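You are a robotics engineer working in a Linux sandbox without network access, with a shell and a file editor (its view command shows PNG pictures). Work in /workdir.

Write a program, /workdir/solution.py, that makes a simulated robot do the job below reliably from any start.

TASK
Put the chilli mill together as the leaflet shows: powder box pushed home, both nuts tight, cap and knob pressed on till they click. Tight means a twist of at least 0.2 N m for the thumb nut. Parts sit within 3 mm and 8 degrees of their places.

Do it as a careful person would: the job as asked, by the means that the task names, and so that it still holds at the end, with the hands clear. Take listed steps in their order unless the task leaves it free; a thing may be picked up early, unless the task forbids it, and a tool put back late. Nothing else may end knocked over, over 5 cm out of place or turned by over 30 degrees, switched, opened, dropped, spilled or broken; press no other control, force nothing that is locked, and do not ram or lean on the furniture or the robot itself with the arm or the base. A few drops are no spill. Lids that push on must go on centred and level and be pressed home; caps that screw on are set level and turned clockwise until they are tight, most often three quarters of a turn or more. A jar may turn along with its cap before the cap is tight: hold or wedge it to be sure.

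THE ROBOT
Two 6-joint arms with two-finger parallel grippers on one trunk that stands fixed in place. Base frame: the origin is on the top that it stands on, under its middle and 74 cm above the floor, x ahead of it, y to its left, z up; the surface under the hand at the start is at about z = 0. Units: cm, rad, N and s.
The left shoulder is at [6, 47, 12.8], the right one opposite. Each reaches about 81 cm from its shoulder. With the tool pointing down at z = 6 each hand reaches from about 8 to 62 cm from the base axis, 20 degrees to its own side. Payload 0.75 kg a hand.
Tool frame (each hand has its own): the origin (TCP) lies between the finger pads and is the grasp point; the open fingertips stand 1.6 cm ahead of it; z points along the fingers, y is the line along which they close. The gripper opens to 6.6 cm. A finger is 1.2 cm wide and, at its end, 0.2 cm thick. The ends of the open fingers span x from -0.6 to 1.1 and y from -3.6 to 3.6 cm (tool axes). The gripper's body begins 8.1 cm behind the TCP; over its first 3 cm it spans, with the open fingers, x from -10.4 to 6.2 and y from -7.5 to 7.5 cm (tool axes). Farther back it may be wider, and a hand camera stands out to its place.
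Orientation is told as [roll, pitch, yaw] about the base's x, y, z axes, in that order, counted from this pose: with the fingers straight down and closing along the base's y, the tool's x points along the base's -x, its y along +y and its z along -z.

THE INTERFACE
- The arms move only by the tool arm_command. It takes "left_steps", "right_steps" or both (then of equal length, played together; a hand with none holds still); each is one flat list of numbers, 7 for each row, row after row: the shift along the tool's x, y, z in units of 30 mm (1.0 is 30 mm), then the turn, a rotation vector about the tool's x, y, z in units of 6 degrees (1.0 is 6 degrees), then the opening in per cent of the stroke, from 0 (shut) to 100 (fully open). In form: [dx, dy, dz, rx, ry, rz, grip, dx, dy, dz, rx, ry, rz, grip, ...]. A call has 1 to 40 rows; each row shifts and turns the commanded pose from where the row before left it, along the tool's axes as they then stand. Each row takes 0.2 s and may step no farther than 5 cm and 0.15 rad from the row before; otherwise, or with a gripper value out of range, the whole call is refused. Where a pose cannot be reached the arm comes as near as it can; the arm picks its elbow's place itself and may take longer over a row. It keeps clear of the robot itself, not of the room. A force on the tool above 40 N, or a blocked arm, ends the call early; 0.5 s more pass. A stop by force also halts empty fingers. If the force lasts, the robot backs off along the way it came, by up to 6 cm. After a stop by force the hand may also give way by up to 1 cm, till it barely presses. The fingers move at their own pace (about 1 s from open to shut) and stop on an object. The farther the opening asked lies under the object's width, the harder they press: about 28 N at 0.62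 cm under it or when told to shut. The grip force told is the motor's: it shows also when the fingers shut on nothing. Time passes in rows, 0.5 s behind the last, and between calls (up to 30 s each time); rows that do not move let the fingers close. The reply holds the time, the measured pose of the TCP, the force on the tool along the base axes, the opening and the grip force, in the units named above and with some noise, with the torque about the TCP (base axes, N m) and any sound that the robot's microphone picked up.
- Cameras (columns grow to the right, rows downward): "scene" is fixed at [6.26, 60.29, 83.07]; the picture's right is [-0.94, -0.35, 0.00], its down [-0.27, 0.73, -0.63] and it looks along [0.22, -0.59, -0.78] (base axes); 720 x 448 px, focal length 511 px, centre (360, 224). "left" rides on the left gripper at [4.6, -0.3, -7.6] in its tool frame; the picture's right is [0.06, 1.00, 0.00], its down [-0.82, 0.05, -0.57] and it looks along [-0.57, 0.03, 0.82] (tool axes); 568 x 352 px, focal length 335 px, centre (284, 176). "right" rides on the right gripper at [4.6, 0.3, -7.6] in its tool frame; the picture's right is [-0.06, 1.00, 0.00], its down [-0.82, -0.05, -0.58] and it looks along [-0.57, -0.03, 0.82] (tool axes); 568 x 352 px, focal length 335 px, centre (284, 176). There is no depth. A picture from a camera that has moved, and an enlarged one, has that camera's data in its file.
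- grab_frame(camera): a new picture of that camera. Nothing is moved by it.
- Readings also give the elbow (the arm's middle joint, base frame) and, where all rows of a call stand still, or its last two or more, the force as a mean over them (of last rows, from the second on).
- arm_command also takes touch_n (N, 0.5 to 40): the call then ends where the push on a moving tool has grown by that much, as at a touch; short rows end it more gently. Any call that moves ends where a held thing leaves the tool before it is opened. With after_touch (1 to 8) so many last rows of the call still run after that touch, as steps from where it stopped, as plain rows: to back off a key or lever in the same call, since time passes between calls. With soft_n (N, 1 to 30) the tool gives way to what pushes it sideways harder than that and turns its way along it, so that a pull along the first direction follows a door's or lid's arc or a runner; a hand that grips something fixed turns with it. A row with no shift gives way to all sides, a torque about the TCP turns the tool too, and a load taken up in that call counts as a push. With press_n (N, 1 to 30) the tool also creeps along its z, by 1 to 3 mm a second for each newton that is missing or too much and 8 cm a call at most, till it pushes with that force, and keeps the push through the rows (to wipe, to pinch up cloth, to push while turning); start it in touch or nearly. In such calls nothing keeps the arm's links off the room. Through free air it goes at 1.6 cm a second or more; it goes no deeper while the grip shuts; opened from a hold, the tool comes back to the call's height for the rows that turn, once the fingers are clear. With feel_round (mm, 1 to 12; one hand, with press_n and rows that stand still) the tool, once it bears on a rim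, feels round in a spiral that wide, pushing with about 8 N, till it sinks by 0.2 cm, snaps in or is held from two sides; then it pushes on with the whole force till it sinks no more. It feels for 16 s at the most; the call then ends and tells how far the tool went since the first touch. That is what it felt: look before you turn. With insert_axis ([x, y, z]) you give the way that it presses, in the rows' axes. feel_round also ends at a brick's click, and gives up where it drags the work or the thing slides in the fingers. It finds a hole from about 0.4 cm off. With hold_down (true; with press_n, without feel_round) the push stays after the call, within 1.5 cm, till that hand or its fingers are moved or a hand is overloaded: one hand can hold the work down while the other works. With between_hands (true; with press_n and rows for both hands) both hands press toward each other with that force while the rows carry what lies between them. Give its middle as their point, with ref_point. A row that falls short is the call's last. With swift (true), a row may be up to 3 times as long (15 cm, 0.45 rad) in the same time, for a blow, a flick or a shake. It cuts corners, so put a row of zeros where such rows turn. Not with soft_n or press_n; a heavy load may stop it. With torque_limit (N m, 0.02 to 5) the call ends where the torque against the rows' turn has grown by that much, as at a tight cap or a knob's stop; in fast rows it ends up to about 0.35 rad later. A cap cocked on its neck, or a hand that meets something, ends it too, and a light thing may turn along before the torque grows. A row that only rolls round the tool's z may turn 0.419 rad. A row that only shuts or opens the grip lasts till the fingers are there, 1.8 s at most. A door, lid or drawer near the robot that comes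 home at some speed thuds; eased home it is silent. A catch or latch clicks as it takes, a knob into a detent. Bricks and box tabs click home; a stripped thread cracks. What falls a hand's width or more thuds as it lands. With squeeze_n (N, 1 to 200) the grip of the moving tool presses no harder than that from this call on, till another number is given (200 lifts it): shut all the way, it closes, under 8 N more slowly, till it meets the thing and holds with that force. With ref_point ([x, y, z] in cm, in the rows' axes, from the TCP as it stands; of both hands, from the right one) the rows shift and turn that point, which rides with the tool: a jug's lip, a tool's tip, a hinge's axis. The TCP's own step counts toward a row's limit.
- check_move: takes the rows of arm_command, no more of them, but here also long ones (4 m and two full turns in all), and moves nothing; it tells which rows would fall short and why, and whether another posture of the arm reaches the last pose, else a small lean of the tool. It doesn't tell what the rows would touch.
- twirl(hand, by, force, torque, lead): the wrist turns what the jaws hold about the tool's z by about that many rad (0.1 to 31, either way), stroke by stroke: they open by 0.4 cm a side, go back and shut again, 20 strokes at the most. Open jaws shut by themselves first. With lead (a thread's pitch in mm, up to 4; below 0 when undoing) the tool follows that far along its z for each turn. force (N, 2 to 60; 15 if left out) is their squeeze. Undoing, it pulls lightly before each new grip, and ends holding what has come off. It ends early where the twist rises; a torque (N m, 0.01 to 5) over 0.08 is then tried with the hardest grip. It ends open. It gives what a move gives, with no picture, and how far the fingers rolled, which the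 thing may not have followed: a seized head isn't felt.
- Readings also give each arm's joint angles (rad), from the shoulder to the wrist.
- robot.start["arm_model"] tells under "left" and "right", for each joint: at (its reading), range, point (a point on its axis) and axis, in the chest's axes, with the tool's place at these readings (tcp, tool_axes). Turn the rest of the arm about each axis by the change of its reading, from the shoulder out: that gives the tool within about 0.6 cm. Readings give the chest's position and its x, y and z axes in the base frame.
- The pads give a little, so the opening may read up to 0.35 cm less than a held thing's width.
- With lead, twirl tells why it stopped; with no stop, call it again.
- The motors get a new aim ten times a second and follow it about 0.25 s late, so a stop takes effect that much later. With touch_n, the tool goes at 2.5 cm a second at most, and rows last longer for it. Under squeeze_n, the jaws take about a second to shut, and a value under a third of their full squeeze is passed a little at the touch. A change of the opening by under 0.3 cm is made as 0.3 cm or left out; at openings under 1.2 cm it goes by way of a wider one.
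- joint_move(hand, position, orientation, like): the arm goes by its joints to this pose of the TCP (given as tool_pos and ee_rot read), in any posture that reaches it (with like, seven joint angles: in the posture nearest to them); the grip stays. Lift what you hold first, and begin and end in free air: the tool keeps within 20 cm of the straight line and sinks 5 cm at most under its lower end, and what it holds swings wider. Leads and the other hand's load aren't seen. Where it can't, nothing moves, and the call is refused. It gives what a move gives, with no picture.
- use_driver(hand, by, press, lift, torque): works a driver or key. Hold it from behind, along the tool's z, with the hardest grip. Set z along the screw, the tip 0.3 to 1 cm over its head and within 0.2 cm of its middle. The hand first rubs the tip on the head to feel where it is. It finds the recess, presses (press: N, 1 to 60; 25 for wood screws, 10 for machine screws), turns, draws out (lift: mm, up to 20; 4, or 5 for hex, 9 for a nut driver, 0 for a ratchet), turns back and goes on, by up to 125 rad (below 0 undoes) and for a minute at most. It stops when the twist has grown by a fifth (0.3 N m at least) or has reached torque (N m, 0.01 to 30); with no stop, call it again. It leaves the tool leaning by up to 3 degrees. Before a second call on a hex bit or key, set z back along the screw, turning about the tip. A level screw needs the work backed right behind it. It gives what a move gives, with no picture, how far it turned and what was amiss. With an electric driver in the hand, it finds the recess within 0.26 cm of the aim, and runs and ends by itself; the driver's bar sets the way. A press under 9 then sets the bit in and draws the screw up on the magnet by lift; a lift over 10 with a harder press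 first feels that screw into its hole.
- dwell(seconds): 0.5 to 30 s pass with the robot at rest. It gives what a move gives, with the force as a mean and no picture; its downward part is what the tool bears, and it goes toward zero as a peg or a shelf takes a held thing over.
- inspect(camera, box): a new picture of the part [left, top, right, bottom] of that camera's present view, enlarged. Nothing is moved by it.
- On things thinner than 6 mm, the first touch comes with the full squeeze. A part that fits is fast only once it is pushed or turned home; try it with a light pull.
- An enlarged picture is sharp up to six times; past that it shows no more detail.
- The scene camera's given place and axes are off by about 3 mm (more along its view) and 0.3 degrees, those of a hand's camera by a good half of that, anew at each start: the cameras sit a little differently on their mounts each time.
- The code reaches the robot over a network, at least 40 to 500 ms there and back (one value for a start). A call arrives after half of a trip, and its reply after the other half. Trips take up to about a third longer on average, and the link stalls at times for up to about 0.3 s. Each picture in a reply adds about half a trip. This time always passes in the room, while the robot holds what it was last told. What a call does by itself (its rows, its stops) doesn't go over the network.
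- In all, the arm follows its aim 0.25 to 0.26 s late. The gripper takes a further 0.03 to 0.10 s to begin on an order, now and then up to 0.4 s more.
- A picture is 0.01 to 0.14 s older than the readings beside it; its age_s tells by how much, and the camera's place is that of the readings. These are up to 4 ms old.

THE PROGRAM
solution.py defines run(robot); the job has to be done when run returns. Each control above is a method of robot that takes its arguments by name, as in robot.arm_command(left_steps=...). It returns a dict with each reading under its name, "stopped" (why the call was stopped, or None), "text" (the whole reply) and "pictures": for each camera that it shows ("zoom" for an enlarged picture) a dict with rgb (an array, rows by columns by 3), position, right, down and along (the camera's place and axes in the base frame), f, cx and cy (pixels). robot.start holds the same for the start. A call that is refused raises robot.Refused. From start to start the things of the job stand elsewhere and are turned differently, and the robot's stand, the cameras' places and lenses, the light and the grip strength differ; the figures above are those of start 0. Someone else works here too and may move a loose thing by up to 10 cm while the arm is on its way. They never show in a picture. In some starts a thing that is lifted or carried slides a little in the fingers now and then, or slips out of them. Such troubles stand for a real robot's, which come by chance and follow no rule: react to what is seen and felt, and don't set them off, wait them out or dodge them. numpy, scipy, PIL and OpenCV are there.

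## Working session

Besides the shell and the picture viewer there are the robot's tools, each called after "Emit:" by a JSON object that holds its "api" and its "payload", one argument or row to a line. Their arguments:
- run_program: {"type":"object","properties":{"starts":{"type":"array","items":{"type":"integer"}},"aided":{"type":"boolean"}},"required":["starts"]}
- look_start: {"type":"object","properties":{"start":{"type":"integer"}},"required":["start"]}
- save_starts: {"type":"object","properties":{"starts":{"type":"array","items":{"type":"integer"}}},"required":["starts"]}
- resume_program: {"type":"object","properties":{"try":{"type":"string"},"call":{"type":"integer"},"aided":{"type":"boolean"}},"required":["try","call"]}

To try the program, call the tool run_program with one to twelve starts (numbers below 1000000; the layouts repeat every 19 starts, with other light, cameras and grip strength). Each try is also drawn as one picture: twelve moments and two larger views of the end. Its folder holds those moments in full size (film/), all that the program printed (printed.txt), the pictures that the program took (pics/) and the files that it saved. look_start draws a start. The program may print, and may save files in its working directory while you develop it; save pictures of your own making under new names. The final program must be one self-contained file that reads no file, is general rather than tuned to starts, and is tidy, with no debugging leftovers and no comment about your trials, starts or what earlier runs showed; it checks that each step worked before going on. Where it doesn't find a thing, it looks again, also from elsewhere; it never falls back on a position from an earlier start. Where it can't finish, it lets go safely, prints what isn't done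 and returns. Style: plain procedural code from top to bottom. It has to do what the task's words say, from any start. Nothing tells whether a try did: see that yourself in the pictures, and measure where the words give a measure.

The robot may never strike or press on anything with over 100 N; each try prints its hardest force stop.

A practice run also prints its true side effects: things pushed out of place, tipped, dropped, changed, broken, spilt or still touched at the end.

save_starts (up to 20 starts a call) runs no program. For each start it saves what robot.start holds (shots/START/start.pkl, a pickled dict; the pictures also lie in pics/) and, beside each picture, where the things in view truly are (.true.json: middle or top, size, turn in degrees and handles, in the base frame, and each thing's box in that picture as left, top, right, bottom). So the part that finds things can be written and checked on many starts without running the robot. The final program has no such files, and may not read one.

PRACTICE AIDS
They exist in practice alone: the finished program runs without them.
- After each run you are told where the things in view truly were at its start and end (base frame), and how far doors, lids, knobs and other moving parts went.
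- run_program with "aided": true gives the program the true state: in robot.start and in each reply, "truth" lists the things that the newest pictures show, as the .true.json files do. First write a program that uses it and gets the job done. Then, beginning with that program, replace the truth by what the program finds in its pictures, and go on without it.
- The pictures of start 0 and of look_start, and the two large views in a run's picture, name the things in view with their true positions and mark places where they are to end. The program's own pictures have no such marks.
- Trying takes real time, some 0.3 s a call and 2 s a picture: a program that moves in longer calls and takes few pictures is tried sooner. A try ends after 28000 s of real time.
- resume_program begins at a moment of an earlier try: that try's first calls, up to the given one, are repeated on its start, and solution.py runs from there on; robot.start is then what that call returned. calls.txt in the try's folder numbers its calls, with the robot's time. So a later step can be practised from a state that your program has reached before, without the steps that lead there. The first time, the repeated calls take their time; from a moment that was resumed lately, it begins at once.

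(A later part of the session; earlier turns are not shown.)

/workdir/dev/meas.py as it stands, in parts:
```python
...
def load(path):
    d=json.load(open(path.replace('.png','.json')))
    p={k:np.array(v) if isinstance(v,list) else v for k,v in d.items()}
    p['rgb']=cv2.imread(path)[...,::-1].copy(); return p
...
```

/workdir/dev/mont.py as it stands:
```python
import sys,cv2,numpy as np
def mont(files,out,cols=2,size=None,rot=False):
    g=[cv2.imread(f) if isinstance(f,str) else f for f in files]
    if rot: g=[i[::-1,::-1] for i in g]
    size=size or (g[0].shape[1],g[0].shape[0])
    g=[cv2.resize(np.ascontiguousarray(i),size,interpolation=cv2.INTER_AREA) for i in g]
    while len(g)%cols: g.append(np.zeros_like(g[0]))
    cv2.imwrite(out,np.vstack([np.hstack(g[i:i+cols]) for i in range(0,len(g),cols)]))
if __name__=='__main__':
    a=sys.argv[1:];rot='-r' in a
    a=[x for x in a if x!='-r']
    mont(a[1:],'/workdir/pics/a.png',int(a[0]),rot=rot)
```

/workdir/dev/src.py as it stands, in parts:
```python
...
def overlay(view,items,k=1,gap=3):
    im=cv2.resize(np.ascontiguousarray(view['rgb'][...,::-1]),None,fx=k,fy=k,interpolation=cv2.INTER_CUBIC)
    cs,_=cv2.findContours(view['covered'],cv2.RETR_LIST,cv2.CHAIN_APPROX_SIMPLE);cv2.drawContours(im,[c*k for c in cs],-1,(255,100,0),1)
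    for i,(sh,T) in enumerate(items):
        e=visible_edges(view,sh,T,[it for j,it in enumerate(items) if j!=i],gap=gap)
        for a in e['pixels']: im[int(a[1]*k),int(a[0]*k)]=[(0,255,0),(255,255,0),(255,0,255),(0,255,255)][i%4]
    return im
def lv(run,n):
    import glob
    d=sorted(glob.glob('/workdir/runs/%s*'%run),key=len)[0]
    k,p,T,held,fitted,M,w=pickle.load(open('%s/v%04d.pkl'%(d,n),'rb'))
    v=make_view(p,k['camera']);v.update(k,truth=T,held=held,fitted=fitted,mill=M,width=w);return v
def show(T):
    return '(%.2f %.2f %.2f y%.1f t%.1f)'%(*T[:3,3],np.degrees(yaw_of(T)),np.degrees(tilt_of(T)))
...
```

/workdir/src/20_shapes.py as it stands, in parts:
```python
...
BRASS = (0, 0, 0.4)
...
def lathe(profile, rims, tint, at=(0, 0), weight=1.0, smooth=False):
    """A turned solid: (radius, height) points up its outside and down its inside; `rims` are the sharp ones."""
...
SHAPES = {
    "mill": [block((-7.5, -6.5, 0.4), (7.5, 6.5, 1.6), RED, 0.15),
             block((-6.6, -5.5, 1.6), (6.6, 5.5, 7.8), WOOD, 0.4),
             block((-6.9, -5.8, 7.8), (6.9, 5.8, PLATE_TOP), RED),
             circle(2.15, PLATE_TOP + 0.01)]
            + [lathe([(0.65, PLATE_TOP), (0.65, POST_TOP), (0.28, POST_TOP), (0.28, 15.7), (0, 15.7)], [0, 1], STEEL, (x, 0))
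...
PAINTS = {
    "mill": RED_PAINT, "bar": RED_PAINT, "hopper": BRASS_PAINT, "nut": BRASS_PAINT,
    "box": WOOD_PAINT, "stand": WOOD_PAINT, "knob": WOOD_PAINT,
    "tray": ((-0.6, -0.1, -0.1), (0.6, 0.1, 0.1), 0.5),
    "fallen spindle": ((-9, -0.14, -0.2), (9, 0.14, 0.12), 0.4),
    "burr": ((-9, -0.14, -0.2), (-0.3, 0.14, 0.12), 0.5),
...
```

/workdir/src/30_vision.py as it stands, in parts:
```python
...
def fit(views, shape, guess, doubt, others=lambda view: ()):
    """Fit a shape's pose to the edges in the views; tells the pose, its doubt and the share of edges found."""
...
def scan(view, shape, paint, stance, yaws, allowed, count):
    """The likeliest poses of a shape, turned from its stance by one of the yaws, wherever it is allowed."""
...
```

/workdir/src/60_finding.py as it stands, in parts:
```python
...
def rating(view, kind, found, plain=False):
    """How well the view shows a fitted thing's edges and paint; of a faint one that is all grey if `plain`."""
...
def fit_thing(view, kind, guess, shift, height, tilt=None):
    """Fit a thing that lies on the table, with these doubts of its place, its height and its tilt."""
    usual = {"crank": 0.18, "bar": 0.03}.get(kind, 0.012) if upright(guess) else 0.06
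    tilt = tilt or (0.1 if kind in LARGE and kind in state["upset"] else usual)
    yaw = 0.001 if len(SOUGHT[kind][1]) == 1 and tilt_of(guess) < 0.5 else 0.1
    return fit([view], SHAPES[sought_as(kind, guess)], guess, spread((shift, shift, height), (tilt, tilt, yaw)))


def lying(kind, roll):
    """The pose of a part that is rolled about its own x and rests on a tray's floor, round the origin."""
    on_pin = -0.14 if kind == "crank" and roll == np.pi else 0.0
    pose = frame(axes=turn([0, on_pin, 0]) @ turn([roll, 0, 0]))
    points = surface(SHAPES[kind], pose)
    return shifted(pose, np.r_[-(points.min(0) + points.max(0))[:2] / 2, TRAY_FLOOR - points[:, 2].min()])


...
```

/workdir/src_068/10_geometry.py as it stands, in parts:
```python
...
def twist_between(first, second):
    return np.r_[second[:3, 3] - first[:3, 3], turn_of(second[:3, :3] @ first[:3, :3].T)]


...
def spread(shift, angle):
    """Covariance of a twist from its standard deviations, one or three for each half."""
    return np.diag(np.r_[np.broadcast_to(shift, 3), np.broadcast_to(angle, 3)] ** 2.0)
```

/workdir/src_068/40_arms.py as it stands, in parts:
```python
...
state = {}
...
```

```bash
cd /workdir && for r in 070_start121 071_start128; do grep -E "RESUMED|TROUBLE|  ! |spot |LAY|grasp |NOT THERE|==" runs/$r/log.txt | cut -c1-180; done; grep -n "crank tray" runs/068_start128/*.txt | head -3; python3 - <<'E'
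import pickle,glob
last=None
for f in sorted(glob.glob('/workdir/runs/068_start128/v*.pkl'))[:110]:
    T=pickle.load(open(f,'rb'))[2]
    if 'crank tray' in T and T['crank tray']['centre']!=last: last=T['crank tray']['centre'];print(f[-8:-4],last,T['crank tray']['n'])
E
```

```text
 320   471 RESUMED 069_start121
 322   472   spot hopper None 0.0:0.54 1.2:0.32 3.1:1.05 ([25.5, 16.7, 3.5], -58.0, 170, [0.1, 6.9], '@322')
 324   475   spot hopper None  ([25.5, 16.7, 3.5], -58.0, 170, [0.1, 6.9], '@324')
 326   477   spot hopper None  ([25.5, 16.7, 3.5], -58.0, 170, [0.1, 6.9], '@326')
 328   480   spot hopper (26.3 16.7 5.5 roll 3.14 pitch -0.17 xyaw -0) 0.0:0.86 1.2:1.28 3.1:1.97 ([25.5, 16.7, 3.5], -58.0, 170, [0.1, 6.9], '@328')
 331   482   spot hopper (26.2 16.6 5.9 roll 3.14 pitch -0.17 xyaw -0) 0.0:0.78 1.2:0.88 3.1:1.97 ([25.5, 16.7, 3.5], -58.0, 170, [0.1, 6.9], '@331')
 331   482   LAY hopper (26.2 16.6 5.9 roll 3.14 pitch -0.17 xyaw -0) inf 18.7 4.3 3.1 5.2
 345   500   grasp hopper 5.0 True shut 4.89 short -0.20
 355   520   spot hopper (34.3 20.2 2.8 roll 1.17 pitch 0.06 xyaw 82) 0.0:0.48 1.2:2.56 3.1:0.73 ([36.1, 19.8, 3.6], -117.0, 68, [-2.8, 10.1], '@355')
 358   522   spot hopper (34.3 20.2 2.6 roll 1.20 pitch 0.06 xyaw 81) 0.0:0.35 1.2:2.45 3.1:0.37 ([36.1, 19.8, 3.6], -117.0, 68, [-2.8, 10.1], '@358')
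 358   522   LAY hopper (34.3 20.2 2.6 roll 1.20 pitch 0.06 xyaw 81) inf inf 2.1 0.1 4.5 4.4 3.0 3.1 5.4 5.2
 374   543   grasp hopper 0.25 True shut 0.34 short -0.15
 375   543    ! arm_command {} ['stopped in row 7 (left hand): the held thing left the tool; cp is now the measured one'] 'stopped in row 7 (left hand): the held thing left the too
 375   545 TROUBLE <run_path>.Trouble: the left arm was stopped on its way: stopped in row 7 (left hand): the held thing left the tool; the commanded pose is now the measured one
 385   558   spot hopper (37.2 23.3 2.7 roll 1.18 pitch -0.03 xyaw -25) 0.0:0.68 1.2:2.16 3.1:0.87 ([35.8, 21.4, 3.6], -68.0, 68, [-2.4, 9.7], '@385')
 388   560   spot hopper (37.1 23.4 2.8 roll 1.18 pitch -0.03 xyaw -25) 0.0:0.64 1.2:2.04 3.1:0.88 ([35.8, 21.4, 3.6], -68.0, 68, [-2.4, 9.7], '@388')
 388   560   LAY hopper (37.1 23.4 2.8 roll 1.18 pitch -0.03 xyaw -25) 1.4 inf 0.4 0.2 3.8 4.0 3.3 3.2 4.5 4.8
 400   579   grasp hopper 0.25 True shut 0.34 short -0.01
 411   598   spot hopper (43.8 28.8 0.4 roll -0.03 pitch -0.02 xyaw -0) 0.0:1.81 1.2:1.35 3.1:1.13 ([43.5, 28.9, 2.8], -67.0, 0, [0.4, 5.2], '@411')
 414   601   spot hopper (43.9 28.8 0.5 roll -0.00 pitch 0.00 xyaw 0) 0.0:2.13 1.2:2.11 3.1:1.06 ([43.5, 28.9, 2.8], -67.0, 0, [0.4, 5.2], '@414')
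 426   615   grasp hopper 0.25 True shut 0.31 short 0.03
 453   646 == hopper REL [ 0. -0.] y-22 t0 z[8.5, 13.3]
 292   466 RESUMED 068_start128
 294   467   spot hopper (24.4 26.6 5.1 roll 3.14 pitch -0.01 xyaw -0) 0.0:0.54 1.2:0.83 3.1:1.71 ([24.8, 26.3, 2.8], -30.0, 180, [0.4, 5.2], '@294')
 297   470   spot hopper (24.4 26.7 5.2 roll 3.14 pitch -0.01 xyaw -0) 0.0:0.69 1.2:0.71 3.1:1.97 ([24.8, 26.3, 2.8], -30.0, 180, [0.4, 5.2], '@297')
 297   470   LAY hopper (24.4 26.7 5.2 roll 3.14 pitch -0.01 xyaw -0) 1.6 0.1 4.4 3.1 5.1
 309   490   grasp hopper 5.0 True shut 4.90 short -0.03
 320   511   spot hopper (30.7 30.1 2.9 roll 1.22 pitch 0.05 xyaw 142) 0.0:0.46 1.2:2.65 3.1:0.66 ([32.4, 31.6, 3.6], -166.0, 68, [-2.1, 9.4], '@320')
 323   513   spot hopper (30.6 30.2 2.9 roll 1.22 pitch 0.05 xyaw 142) 0.0:0.38 1.2:2.29 3.1:0.43 ([32.4, 31.6, 3.6], -166.0, 68, [-2.1, 9.4], '@323')
 323   513   LAY hopper (30.6 30.2 2.9 roll 1.22 pitch 0.05 xyaw 142) 1.3 1.6 0.2 0.4 4.0 3.9 3.2 3.3 4.8 4.5
 339   536   grasp hopper 0.25 True shut 0.32 short -0.17
 349   555   spot hopper (26.5 38.8 0.3 roll -0.01 pitch -0.05 xyaw -0) 0.0:1.88 1.2:1.22 3.1:1.12 ([27.2, 38.5, 2.8], 162.0, 0, [0.4, 5.2], '@349')
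 352   558   spot hopper (26.7 39.1 0.3 roll -0.00 pitch -0.01 xyaw -0) 0.0:2.25 1.2:1.12 3.1:1.16 ([27.2, 38.5, 2.8], 162.0, 0, [0.4, 5.2], '@352')
 364   574   grasp hopper 0.25 True shut 0.27 short -0.02
 392   608 == hopper REL [0. 0.] y-149 t0 z[8.5, 13.3]
0000 [31.5, -26.0, 0.7] 0
0108 [31.5, -26.1, 0.7] 108
0109 [31.5, -26.2, 0.7] 109
0139 [31.7, -26.9, 0.7] 139
0151 [31.7, -27.0, 0.7] 151
```

```bash
cd /workdir && awk '$1>=95 && $1<=152' runs/068_start128/log.txt | cut -c1-170; sed -n 130,175p src/80_steps.py; python3 - <<'E'
import sys;sys.path.insert(0,'/workdir/dev')
from src import *
state.update(upset={'hopper'},fitted={})
v=lv('070_start121',414);c=np.array(v['truth']['brass hopper']['centre']);ims=[]
for g in scan(v,SHAPES['hopper'],PAINTS['hopper'],lying('hopper',1.22),np.arange(12)*np.pi/6,lambda s:np.linalg.norm((s-c)[:,:2],axis=1)<3,4):
    f=fit_thing(v,'hopper',g,.55,.3);P=f['pose'];print('%.2f'%rating(v,'hopper',f),show(g),show(P),P[2,2])
    ims.append(overlay(v,[(SHAPES['hopper'],P)]))
ims+=[cv2.imread('runs/068_start128/o%04d.jpg'%n) for n in (108,109)]
mont(ims,'pics/a.png',3,rot=True)
E
```

```text
  95   151   grasp box 1.0 True shut 1.01 short -0.08
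  99   156   gauge box (0.34 -14.20 2.76 y9.2 t1.9) -> 0.58/75 (0.48 -14.11 2.63 y9.1 t2.0) 0.58/75 (0.51 -14.09 2.66 y8.5 t2.0) REL [  0.57 -13.72] y9 t2 z[2.5, 7.1] r0.
 108   171     fits 0.22/s5.1 0.85/s16.9 0.84/s17.0
 108   171   mill r 0.85 205 s16.9 [-0.53 -2.19  0.03] (17.74 -2.83 0.02 y167.9 t0.2) ([18.7, -2.7, 7.9], 168.0)
 109   171   gauge box (0.40 -9.48 1.47 y1.0 t2.8) -> 0.60/51 (-0.36 -11.90 1.58 y-2.2 t2.9) 0.78/64 (-0.45 -11.84 1.54 y-1.3 t3.1) REL [ -0.53 -11.46] y0 t2 z[1.7, 6.0] 
 111   180   start_box False
 114   182   gauge box (0.62 -14.27 2.74 y9.2 t1.9) -> 0.67/110 (0.74 -14.00 2.82 y9.6 t2.5) 0.65/107 (0.76 -14.03 2.81 y9.7 t2.8) REL [  0.7  -13.86] y9 t2 z[2.6, 7.2] r
 124   196   gauge box (0.26 -8.97 1.54 y-0.6 t1.4) -> 0.79/48 (0.08 -8.98 1.53 y-0.7 t1.6) 0.85/53 (0.05 -9.00 1.50 y-1.2 t1.7) REL [ 0.03 -8.79] y-1 t1 z[1.5, 5.8] r0.8
 124   196   start_box True
 139   220   mill r 0.89 220 s8.6 [-0.32 -1.18  0.03] (17.33 -4.04 0.02 y169.2 t0.1) ([18.3, -3.9, 7.9], 169.0)
 140   220   meas box (0.00 -1.90 1.60 y0.0 t0.0) -> 0.59/54 (0.00 -1.93 1.60 y-0.0 t0.1) REL [ 0.01 -2.14] y0 t0 z[1.5, 5.5] r0.88/219 l0.65/208
 140   220 == box REL [ 0.01 -2.14] y0 t0 z[1.5, 5.5]
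 140   220 SAVED box
 143   230   mill r 0.77 110 s1.9 [ 0.39 -0.17  0.1 ] (17.48 -4.03 0.06 y169.5 t0.2) ([18.3, -3.9, 7.9], 169.0)
 145   232   mill r 1.00 151 s1.2 [ 0.05 -0.07  0.05] (17.46 -4.04 0.04 y169.5 t0.2) ([18.3, -3.9, 7.9], 169.0)
def push_box(hand):
    """Push the box home with a fingertip on either side of its knob, and look whether it is there."""
    def pushing(depth):
        return mill_place() @ hand_pose((0, FACE_Y - 0.6 + depth, 3.9), np.pi / 2, 0.6) @ frame((0.3, 0, -1.5))

    travel(hand, pushing(-6.5), 12, opening=3.4)
    slide(hand, pushing(-0.6), 1.0)
    for depth in (-0.3, 0.0, 0.3, 0.6):
        follow(hand, [pushing(depth)], allow=FINE)
    draw(hand, -6 * tool(hand)[:3, 2], 2.5)
    slide(hand, mill_place() @ hand_pose((0, FACE_Y - 8, 14), np.pi / 2, 0.25), opening=STROKE)
    axes = np.kron(np.eye(2), mill_place()[:3, :3])
    sliding = axes @ spread((0.05, 0.5, 0.02), (0.004, 0.004, 0.01)) @ axes.T
    views = both_views(hand)
    found = measure(views, "box", mill_place() @ SEATS["box"], sliding)
    return found["share"] > 0.3 and (inverse(mill_place()) @ found["pose"])[1, 3] > SEATS["box"][1, 3] - 0.2


def fit_box(hand, name):
    seat = take(hand, name)
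    travel(hand, box_at(hand, -4.5, 1.6, -0.45, 0.16), 10)
    insist(start_box(hand) or start_box(hand), "the box does not go into the mill")
    slide(hand, box_at(hand, 5.4, -0.15), 1.0)
    leave(hand, name)
    state["fitted"][name] = seat
    insist(any(push_box(hand) for _ in range(3)), "the box is not home")


def shift_grip(hand, nut, roll_to):
    """Let go of the nut, roll the wrist back above it and set the fingers round it anew, by sight; tells where it is."""
    set_fingers(hand, NUT_GAP)
    draw(hand, nut + 3.7 * UP - tool(hand)[:3, 3], 1.0)
    roll(hand, roll_to - state["arms"][hand]["joints"][5], NUT_GAP)
    seen = seen_at(look(hand), "nut", frame(nut), 0.4, 0.25)
    nut = nut if seen is None else seen[:3, 3]
    creep(hand, hand_pose(nut + 2.05 * UP, facing(tool(hand))), gaps=(0.9, 0.3, 0.0), within=0.12, give=0.025, beyond=0.2)
    return nut


def tighten(hand):
    """Turn the nut on in small steps with the hardest grip; tells the greatest twist that it has taken."""
    twists = []
    while len(twists) < 2 or len(twists) < 12 and twists[-1] < 0.35:
        twists.append(roll(hand, 0.04, 0, squeeze_n=200)[hand + "_moment"][2])
    return np.sort(twists)[-2:].mean()

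2.11 (47.37 29.00 2.85 y-90.0 t69.9) (47.41 28.89 2.30 y-89.5 t54.3) 0.5842269295471672
0.57 (40.32 28.89 2.85 y90.0 t69.9) (40.55 28.67 2.78 y92.2 t67.6) 0.3805615620198006
0.67 (42.90 28.70 2.85 y30.0 t69.9) (42.97 28.56 2.86 y29.2 t69.8) 0.34481789478776037
0.69 (46.17 25.72 2.85 y-150.0 t69.9) (45.51 26.23 2.69 y-146.0 t59.2) 0.5115925096952457
```

View /workdir/pics/a.png

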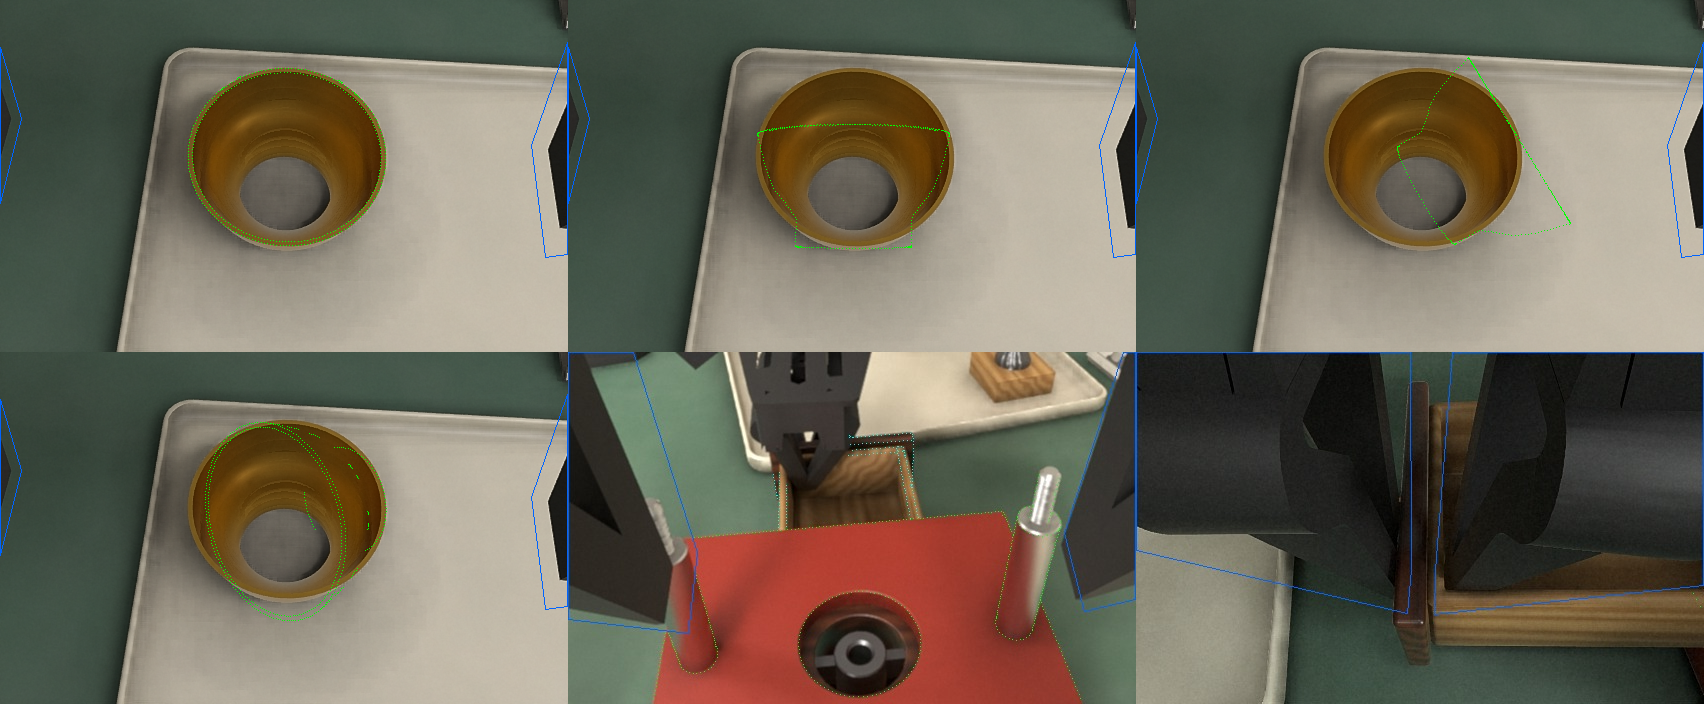

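```bash
cd /workdir && cat > dev/h7.py <<'E'
import sys;sys.path.insert(0,'/workdir/dev')
from src import *
import os
prof=[(2.5, 0), (2.5, 1.2), (2.95, 1.8), (3.46, 2.4), (3.81, 3.2), (4.05, 4.0), (4.25, 4.8), (4.05, 4.8),(3.6, 3.2), (3.2, 2.4), (2.2, 1.3), (2.2, 0)]
A=SHAPES['hopper'];B=[lathe(prof,[0,6,7,10,11],BRASS)]
state.update(upset={'hopper'},fitted={});ims=[]
for r,n in (('070_start121',414),('070_start121',411),('070_start121',358),('071_start128',352),('071_start128',323),('071_start128',297),('070_start121',331)):
    v=lv(r,n);c=np.array(v['truth']['brass hopper']['centre']);o=[]
    for sh in (A,B):
        SHAPES['hopper']=sh;rs=[]
        for roll,cnt in ((0,1),(1.22,12),(np.pi,1)):
            fs=[fit_thing(v,'hopper',g,.55,.3) for g in scan(v,sh,PAINTS['hopper'],lying('hopper',roll),np.arange(cnt)*np.pi/6,lambda s:np.linalg.norm((s-c)[:,:2],axis=1)<3,4)]
            rs.append(max((rating(v,'hopper',f),i,f['pose']) for i,f in enumerate(fs)))
        o.append(' '.join('%.2f'%x[0] for x in rs))
    print(r,n,v['truth']['brass hopper']['tilt'],o);ims.append(overlay(v,[(B,max(rs,key=lambda x:x[0])[2])]))
D=[]
for d in sorted(glob.glob('/workdir/runs/06[369]_*')):
    for f in sorted(glob.glob(d+'/v*.pkl')):
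        if not 180<int(f[-8:-4])<460: continue
        k,p,T,held,fitted,M,w=pickle.load(open(f,'rb'))
        if held and held['name']=='hopper' and k['hand']=='left':
            v=lv(os.path.basename(d),int(f[-8:-4]));g=v['tool']@held['pose'];fs=[fit([v],sh,g,spread(.15,.02)) for sh in (A,B)]
            D.append([*np.abs(twist_between(fs[0]['pose'],fs[1]['pose'])),fs[0]['share'],fs[1]['share']])
            if len(ims)<9 and len(D)%9==2: ims.append(overlay(v,[(B,fs[1]['pose'])]))
D=np.array(D);print(len(D),np.percentile(D,[10,50,90],axis=0).round(3))
mont(ims,'pics/a.png',3,rot=True)
E
python3 dev/h7.py
```

```text
070_start121 414 0 ['2.12 2.11 1.06', '1.96 1.52 0.35']
070_start121 411 0 ['1.81 1.35 1.13', '1.69 1.24 1.01']
070_start121 358 68 ['0.35 2.45 0.34', '0.24 2.37 0.27']
071_start128 352 0 ['2.25 1.12 1.16', '2.09 1.00 0.88']
071_start128 323 68 ['0.38 2.29 0.43', '0.24 2.10 0.35']
071_start128 297 180 ['0.69 0.70 1.97', '0.22 0.81 1.81']
070_start121 331 170 ['0.78 0.88 1.97', '0.59 1.01 1.78']
48 [[0.01 0.01 0.01 0.   0.   0.   0.63 0.59]
 [0.04 0.07 0.07 0.01 0.01 0.   0.79 0.71]
 [0.1  0.22 0.18 0.01 0.02 0.   0.94 0.84]]
```

View /workdir/pics/a.png

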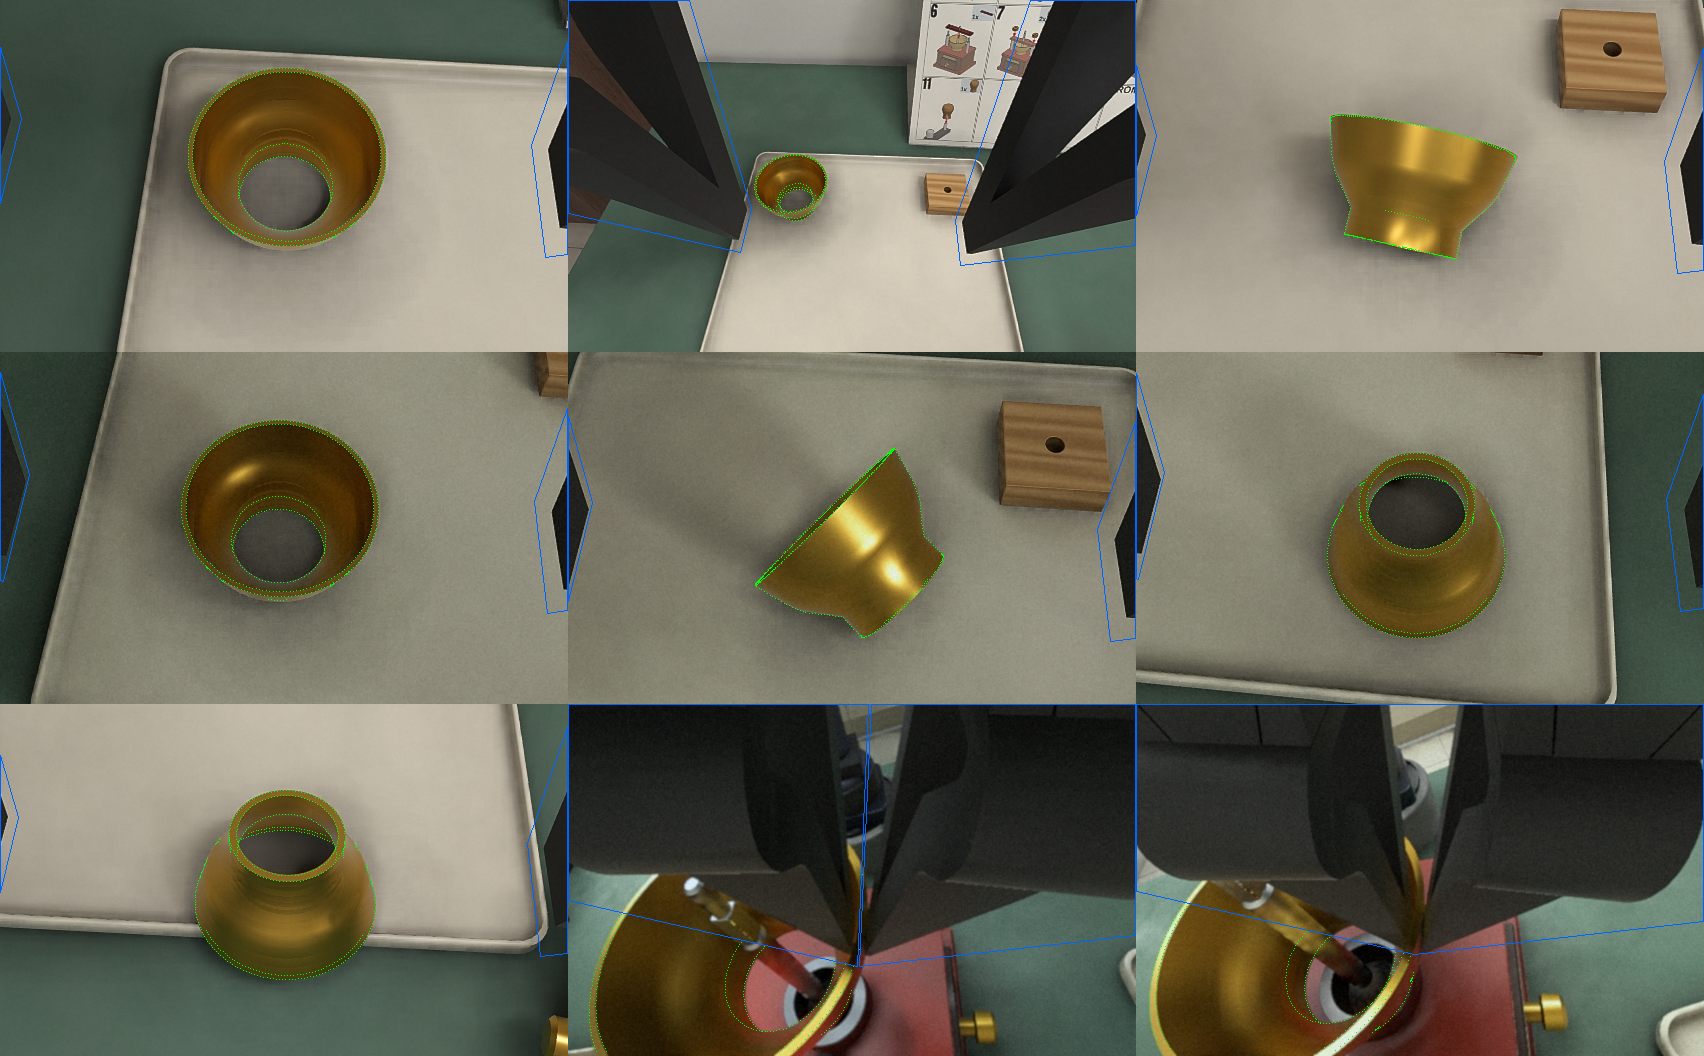

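```bash
cd /workdir && sed -i 's/B=\[lathe(prof,\[0,6,7,10,11\],BRASS)\]/B=[lathe(prof+[(2.5,0)],[0,6,7,11],BRASS)]/' dev/h7.py && python3 dev/h7.py; sed -n 176,303p src/80_steps.py; cat src/65_mill.py
```

```text
070_start121 414 0 ['2.12 2.11 1.06', '2.19 1.83 0.93']
070_start121 411 0 ['1.81 1.35 1.13', '1.76 1.32 1.10']
070_start121 358 68 ['0.35 2.45 0.34', '0.36 2.43 0.38']
071_start128 352 0 ['2.25 1.12 1.16', '2.33 1.94 0.90']
071_start128 323 68 ['0.38 2.29 0.43', '0.35 2.10 0.41']
071_start128 297 180 ['0.69 0.70 1.97', '0.58 0.75 1.94']
070_start121 331 170 ['0.78 0.88 1.97', '0.69 1.09 1.90']
48 [[0.   0.01 0.01 0.   0.   0.   0.63 0.62]
 [0.02 0.06 0.04 0.01 0.01 0.   0.79 0.81]
 [0.08 0.18 0.16 0.02 0.01 0.   0.94 0.92]]

def screw_down(hand, name, seat):
    """Run the nut down its stud in long strokes of the wrist and tighten it; tells the twist that it has taken."""
    arm, twists, stiff = state["arms"][hand], [], False
    nut, arm["held"] = held_pose(hand)[:3, 3], None
    relax(hand)
    for stroke in range(18):
        nut = shift_grip(hand, nut, 0.0 if stiff else -ROLL_END)
        twist = tighten(hand) if stiff else 0.0
        if twist > 0.14:
            twists.append(twist)
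            if twist > 0.29 or len(twists) == 3:
                break
            roll(hand, 0.4, 0, squeeze_n=200)
            continue
        reply = roll(hand, ROLL_END - arm["joints"][5], 0, squeeze_n=14, torque_limit=0.12)
        stiff = bool(reply["stopped"]) or reply[hand + "_moment"][2] > 0.14 or stroke > 8
        if holds(hand, PARTS["nut"]["width"]):
            state["fitted"][name] = seat
        elif name not in state["fitted"]:
            break
    return max(twists, default=0.0)


def fit_nut(hand, name):
    seat = take(hand, name)
    bring(hand, name, seat)
    put_on(hand, name, seat)
    twist = screw_down(hand, name, seat)
    leave(hand, name)
    insist(twist > TIGHT and seated(hand, name, seat), "the %s is not tight" % name)


def point_crank(hand):
    """Turn the crank by its hub till it points to the mill's back."""
    fitted = state["fitted"]
    for turns_left in range(4, -1, -1):
        found = measure(both_views(hand), "crank", mill_place() @ fitted["crank"], spread(0.08, (0.035, 0.035, 0.12)))
        fitted["crank"] = inverse(mill_place()) @ found["pose"]
        miss = wrap(yaw_of(SEATS["crank"]) - yaw_of(fitted["crank"]))
        if found["share"] > 0.35 and abs(miss) < (0.035 if turns_left > 2 else 0.07 if turns_left else 0.11):
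            return
        if found["share"] > 0.35 and turns_left:
            hub = mill_place() @ hand_pose(SEATS["crank"][:3, 3] + 2.2 * UP, yaw_of(fitted["crank"]) + np.pi)
            travel(hand, within_reach(hand, shifted(hub, 4.5 * UP)), 0, opening=4.0)
            if creep(hand, hub, gaps=(2.8, 1.5, 0.6, 0.0), within=0.1) < 0.4:
                roll(hand, -miss, 0, squeeze_n=14)
                fitted.update({name: frame(yaw=miss) @ fitted[name] for name in ("crank", "knob") if name in fitted})
            let_go(hand, 3.6, 5 * UP)
    raise Trouble("the crank does not point to the mill's back")


def fit_crank(hand, name):
    fit_loose(hand, name)
    point_crank(hand)


def set_on_pin(hand, name):
    """Set a part that has to be pressed home on its pin, and note where the shut fingertips would meet its top."""
    seat, release = fit_loose(hand, name, 0.8)
    top = seat[2, 3] + 0.25 + SHAPES[name][0]["profile"][:, 1].max()
    state["touches"][name] = hand_pose((*release[:2, 3], top + FINGERTIP), facing(release))
    return seat


def press(hand, name):
    """Set the shut fingertips on a part and press ever harder; tells whether it has clicked."""
    touch, clicks = state["touches"][name], state["clicks"]
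    travel(hand, within_reach(hand, shifted(touch, 2.2 * UP)), 0)
    set_fingers(hand, 0)
    creep(hand, touch, (0, 0, FINGERTIP), gaps=(0.9, 0.4, 0.0))
    for _ in range(28):
        if state["clicks"] > clicks or state["reading"]["stopped"]:
            break
        nudge(hand, [frame((*touch[:2, 3], tool(hand)[2, 3] - 0.3), touch[:3, :3])], (0, 0, FINGERTIP), rest=1)
    relax(hand)
    draw(hand, touch[:3, 3] + 2.8 * UP - tool(hand)[:3, 3], 1.0)
    set_fingers(hand, STROKE)
    return state["clicks"] > clicks


def fit_cap(hand, name):
    clicks = state["clicks"]
    seat = set_on_pin(hand, name)
    clicked = state["clicks"] > clicks or any(press(hand, name) for _ in range(3))
    insist(clicked and seated(hand, name, seat), "the cap has not clicked home")


def squeeze_knob(hand, seat):
    """Press the knob home between a finger on its top and one under the crank; tells whether it has clicked.

    Pressed from above alone, the crank would lever the cap off."""
    clicks, knob = state["clicks"], carry(mill_place() @ seat, 0.4 * UP)
    approach = yaw_of(mill_place()) - np.pi / 2 + 0.6
    grip = hand_pose(1.5 * UP, approach, np.pi / 2) @ frame(yaw=np.pi / 2) @ PAD
    level = along(shifted(grip, knob), -7)
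    upright = hand_pose(level[:3, 3] + 8.5 * UP, approach - np.pi / 2)
    way = line(upright, shifted(level, 5 * UP)) + line(shifted(level, 5 * UP), level)
    travel(hand, within_reach(hand, upright), 0, opening=STROKE)
    follow(hand, way)
    for _ in range(3):
        seen = seen_at(look(hand), "knob", frame(knob), 0.7, 0.7, 0.04)
        if seen is not None:
            slide(hand, along(shifted(grip, seen[:3, 3]), -3.5), 1.5)
            seen = seen_at(look(hand), "knob", seen, 0.25, 0.25, 0.04)
        if seen is not None:
            creep(hand, shifted(grip, seen[:3, 3]), way=grip[:3, 2], gaps=(2.4, 1.5, 0.7, 0.0), within=0.08)
            play(hand, [], opening=0, rest=4, squeeze_n=200)
            set_fingers(hand, STROKE)
        draw(hand, ((level[:3, 3] - tool(hand)[:3, 3]) @ grip[:3, 2]) * grip[:3, 2], 1.5)
        if state["clicks"] > clicks:
            break
    follow(hand, way[::-1] + [within_reach(hand, upright)])
    return state["clicks"] > clicks


def fit_knob(hand, name):
    point_crank(hand)
    clicks, pops = state["clicks"], state["pops"]
    seat = set_on_pin(hand, name)
    clicked = state["clicks"] > clicks or squeeze_knob(hand, seat) or any(press(hand, name) for _ in range(2))
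    insist(clicked, "the knob has not clicked home")
    insist(state["pops"] == pops or any(press(hand, "cap") for _ in range(3)), "the cap has come loose")
    travel(hand, within_reach(hand, shifted(state["touches"]["cap"], 5.5 * UP)), 0, opening=STROKE)
    point_crank(hand)
    insist(seated(hand, name, seat_of(name)), "the knob is not in its place")


# ---------------------------------------------------------------- bringing the mill within reach of both hands

WORK_YAWS = np.radians([170, 175, 180, 185])        # so turned, the mill's front faces the left arm


def room_for_mill(mill):
    """The least gap between the mill's foot and a tray."""
    along = np.linspace(-1, 1, 15)
    outline = np.vstack([np.c_[7.5 * along, 0 * along + 6.5 * side, 0 * along] for side in (-1, 1)])
    return min((np.abs(carry(inverse(state["things"][hand + " tray"]) @ mill, outline)[:, :2]) - (14, 15.5)).max(1).min()
               for hand in HANDS)


def work_stretch(mill):
    """The longest stretch that either arm needs to hold a part over the mill."""
    spots = (("left", (0, 0, 20.0)), ("right", (0, 0, 22.5)), ("right", (POST_X, 0, 19.3)), ("right", (-POST_X, 0, 19.3)))
    return max(stretch(hand, frame(carry(mill, point), FINGERS_DOWN)) for hand, point in spots)


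def workplace():
    def cost(mill):
        return work_stretch(mill) + 0.35 * abs(mill[0, 3] - 19) + 5 * max(0, 1.0 - room_for_mill(mill))

    places = [frame((x, y, 0), yaw=yaw) for x in range(18, 22) for y in np.arange(-7, 7, 0.25) for yaw in WORK_YAWS]
    return min(places, key=cost)


def legs(mill, goal):
    """The mill's way to the goal in short legs. It turns midway between the trays, where it has room."""
    middle = np.mean([state["things"][hand + " tray"][1, 3] for hand in HANDS])
    poses = []
    while len(poses) < 30:
        spin = wrap(yaw_of(goal) - yaw_of(mill))
        shift = (goal[:3, 3] if abs(spin) < 0.35 else np.array([22.0, middle, 0])) - mill[:3, 3]
        if abs(spin) < 0.1 and np.all(np.abs(shift[:2]) < (1.0, 0.6)):
            break
        shift, spin = np.clip(shift, (-2.5, -1.5, 0), (2.5, 1.5, 0)), np.clip(spin, -0.28, 0.28)
        mill = frame(mill[:3, 3] + shift, yaw=yaw_of(mill) + spin)
        poses.append(mill)
    return poses


def legs_within_reach(hand, grip, poses):
    """How many of the mill's poses the hand can follow in this grip, and the longest stretch among them."""
    last, longest = None, 0.0
    for count, mill in enumerate(poses):
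        joints = posture(hand, mill @ grip)
        if joints is None or abs(joints[5]) > 2.6 or last is not None and abs(joints[5] - last[5]) > 1:
            return count, -longest
        last, longest = joints, max(longest, stretch(hand, mill @ grip))
    return len(poses), -longest


def take_mill(goal):
    """Pinch the top plate between its outer edge and its hole, with the hand that can take it farthest."""
    way = [mill_place()] + legs(mill_place(), goal)
    grips = [(hand, hand_pose((0, side * 3.95, 8.7), yaw) @ frame((-0.2, 0, 0)))
             for hand in HANDS for side in (-1, 1) for yaw in (0, np.pi)]
    hand, grip = max(grips, key=lambda choice: legs_within_reach(*choice, way))
    if legs_within_reach(hand, grip, way)[0] < 2:
        raise Trouble("the mill is out of reach")
    make_room(other(hand))
    state["watcher"] = None
    travel(hand, within_reach(hand, shifted(mill_place() @ grip, 10 * UP)), HIGH - 3, opening=STROKE)
    mill = sight_mill(look(hand))
    if mill is None or np.linalg.norm(mill[:2, 3] - way[0][:2, 3]) > 1.5:
        return None
    slide(hand, shifted(mill @ grip, 3.5 * UP), opening=5.2)
    mill = sight_mill(look(hand))
    if mill is None:
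        return None
    creep(hand, shifted(mill @ grip, 1.6 * UP), gaps=(0.8, 0.0), within=0.1)
    slide(hand, mill @ grip, step=0.5, allow=0, touch_n=8)
    if 3.2 < set_fingers(hand, 0, squeeze_n=200) < 5.0:
        return hand
    let_go(hand, 5.2, 10 * UP)
    return None


def drag_mill(hand, goal):
    """Lead the pinched mill leg by leg, looking after each, for as long as the hand can follow."""
    height = tool(hand)[2, 3]
    for _ in range(24):
        mill, start = mill_place(), tool(hand)
        way = legs(mill, goal)
        grip = inverse(mill) @ start
        if not way or legs_within_reach(hand, grip, [mill, way[0]])[0] < 2:
            return
        reply = follow(hand, line(start, shifted(way[0] @ grip, 0.3 * (height - start[2, 3]) * UP), 1.0), rest=1)
        set_mill_place(tool(hand) @ inverse(grip), 0.7, 0.07)
        mill = sight_mill(look(hand), learning=False)
        if mill is None:
            return
        set_mill_place(mill, 0.7, 0.07)
        if reply["stopped"] or state["arms"][hand]["width"] < 3.0:
            return


def place_mill():
    for attempt in range(10):
        if attempt == 5:
            survey()
        goal = workplace()
        miss = twist_between(mill_place(), goal)
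        near = abs(miss[0]) < 1.6 and abs(miss[1]) < 1.2 and abs(miss[5]) < 0.14
        if near and work_stretch(mill_place()) < REACH - 0.5 or not legs(mill_place(), goal):
            return
        hand = take_mill(goal)
        if hand:
            drag_mill(hand, goal)
            let_go(hand, 5.2, 10 * UP)
            set_mill_place(mill_place(), 0.7, 0.07)
        if not hand or sight_mill(look(hand)) is None:
            hand = min(HANDS, key=lambda hand: np.linalg.norm(tool(hand)[:2, 3] - mill_place()[:2, 3]))
            study_mill(hand)
    raise Trouble("the mill could not be brought within reach of both hands")
```

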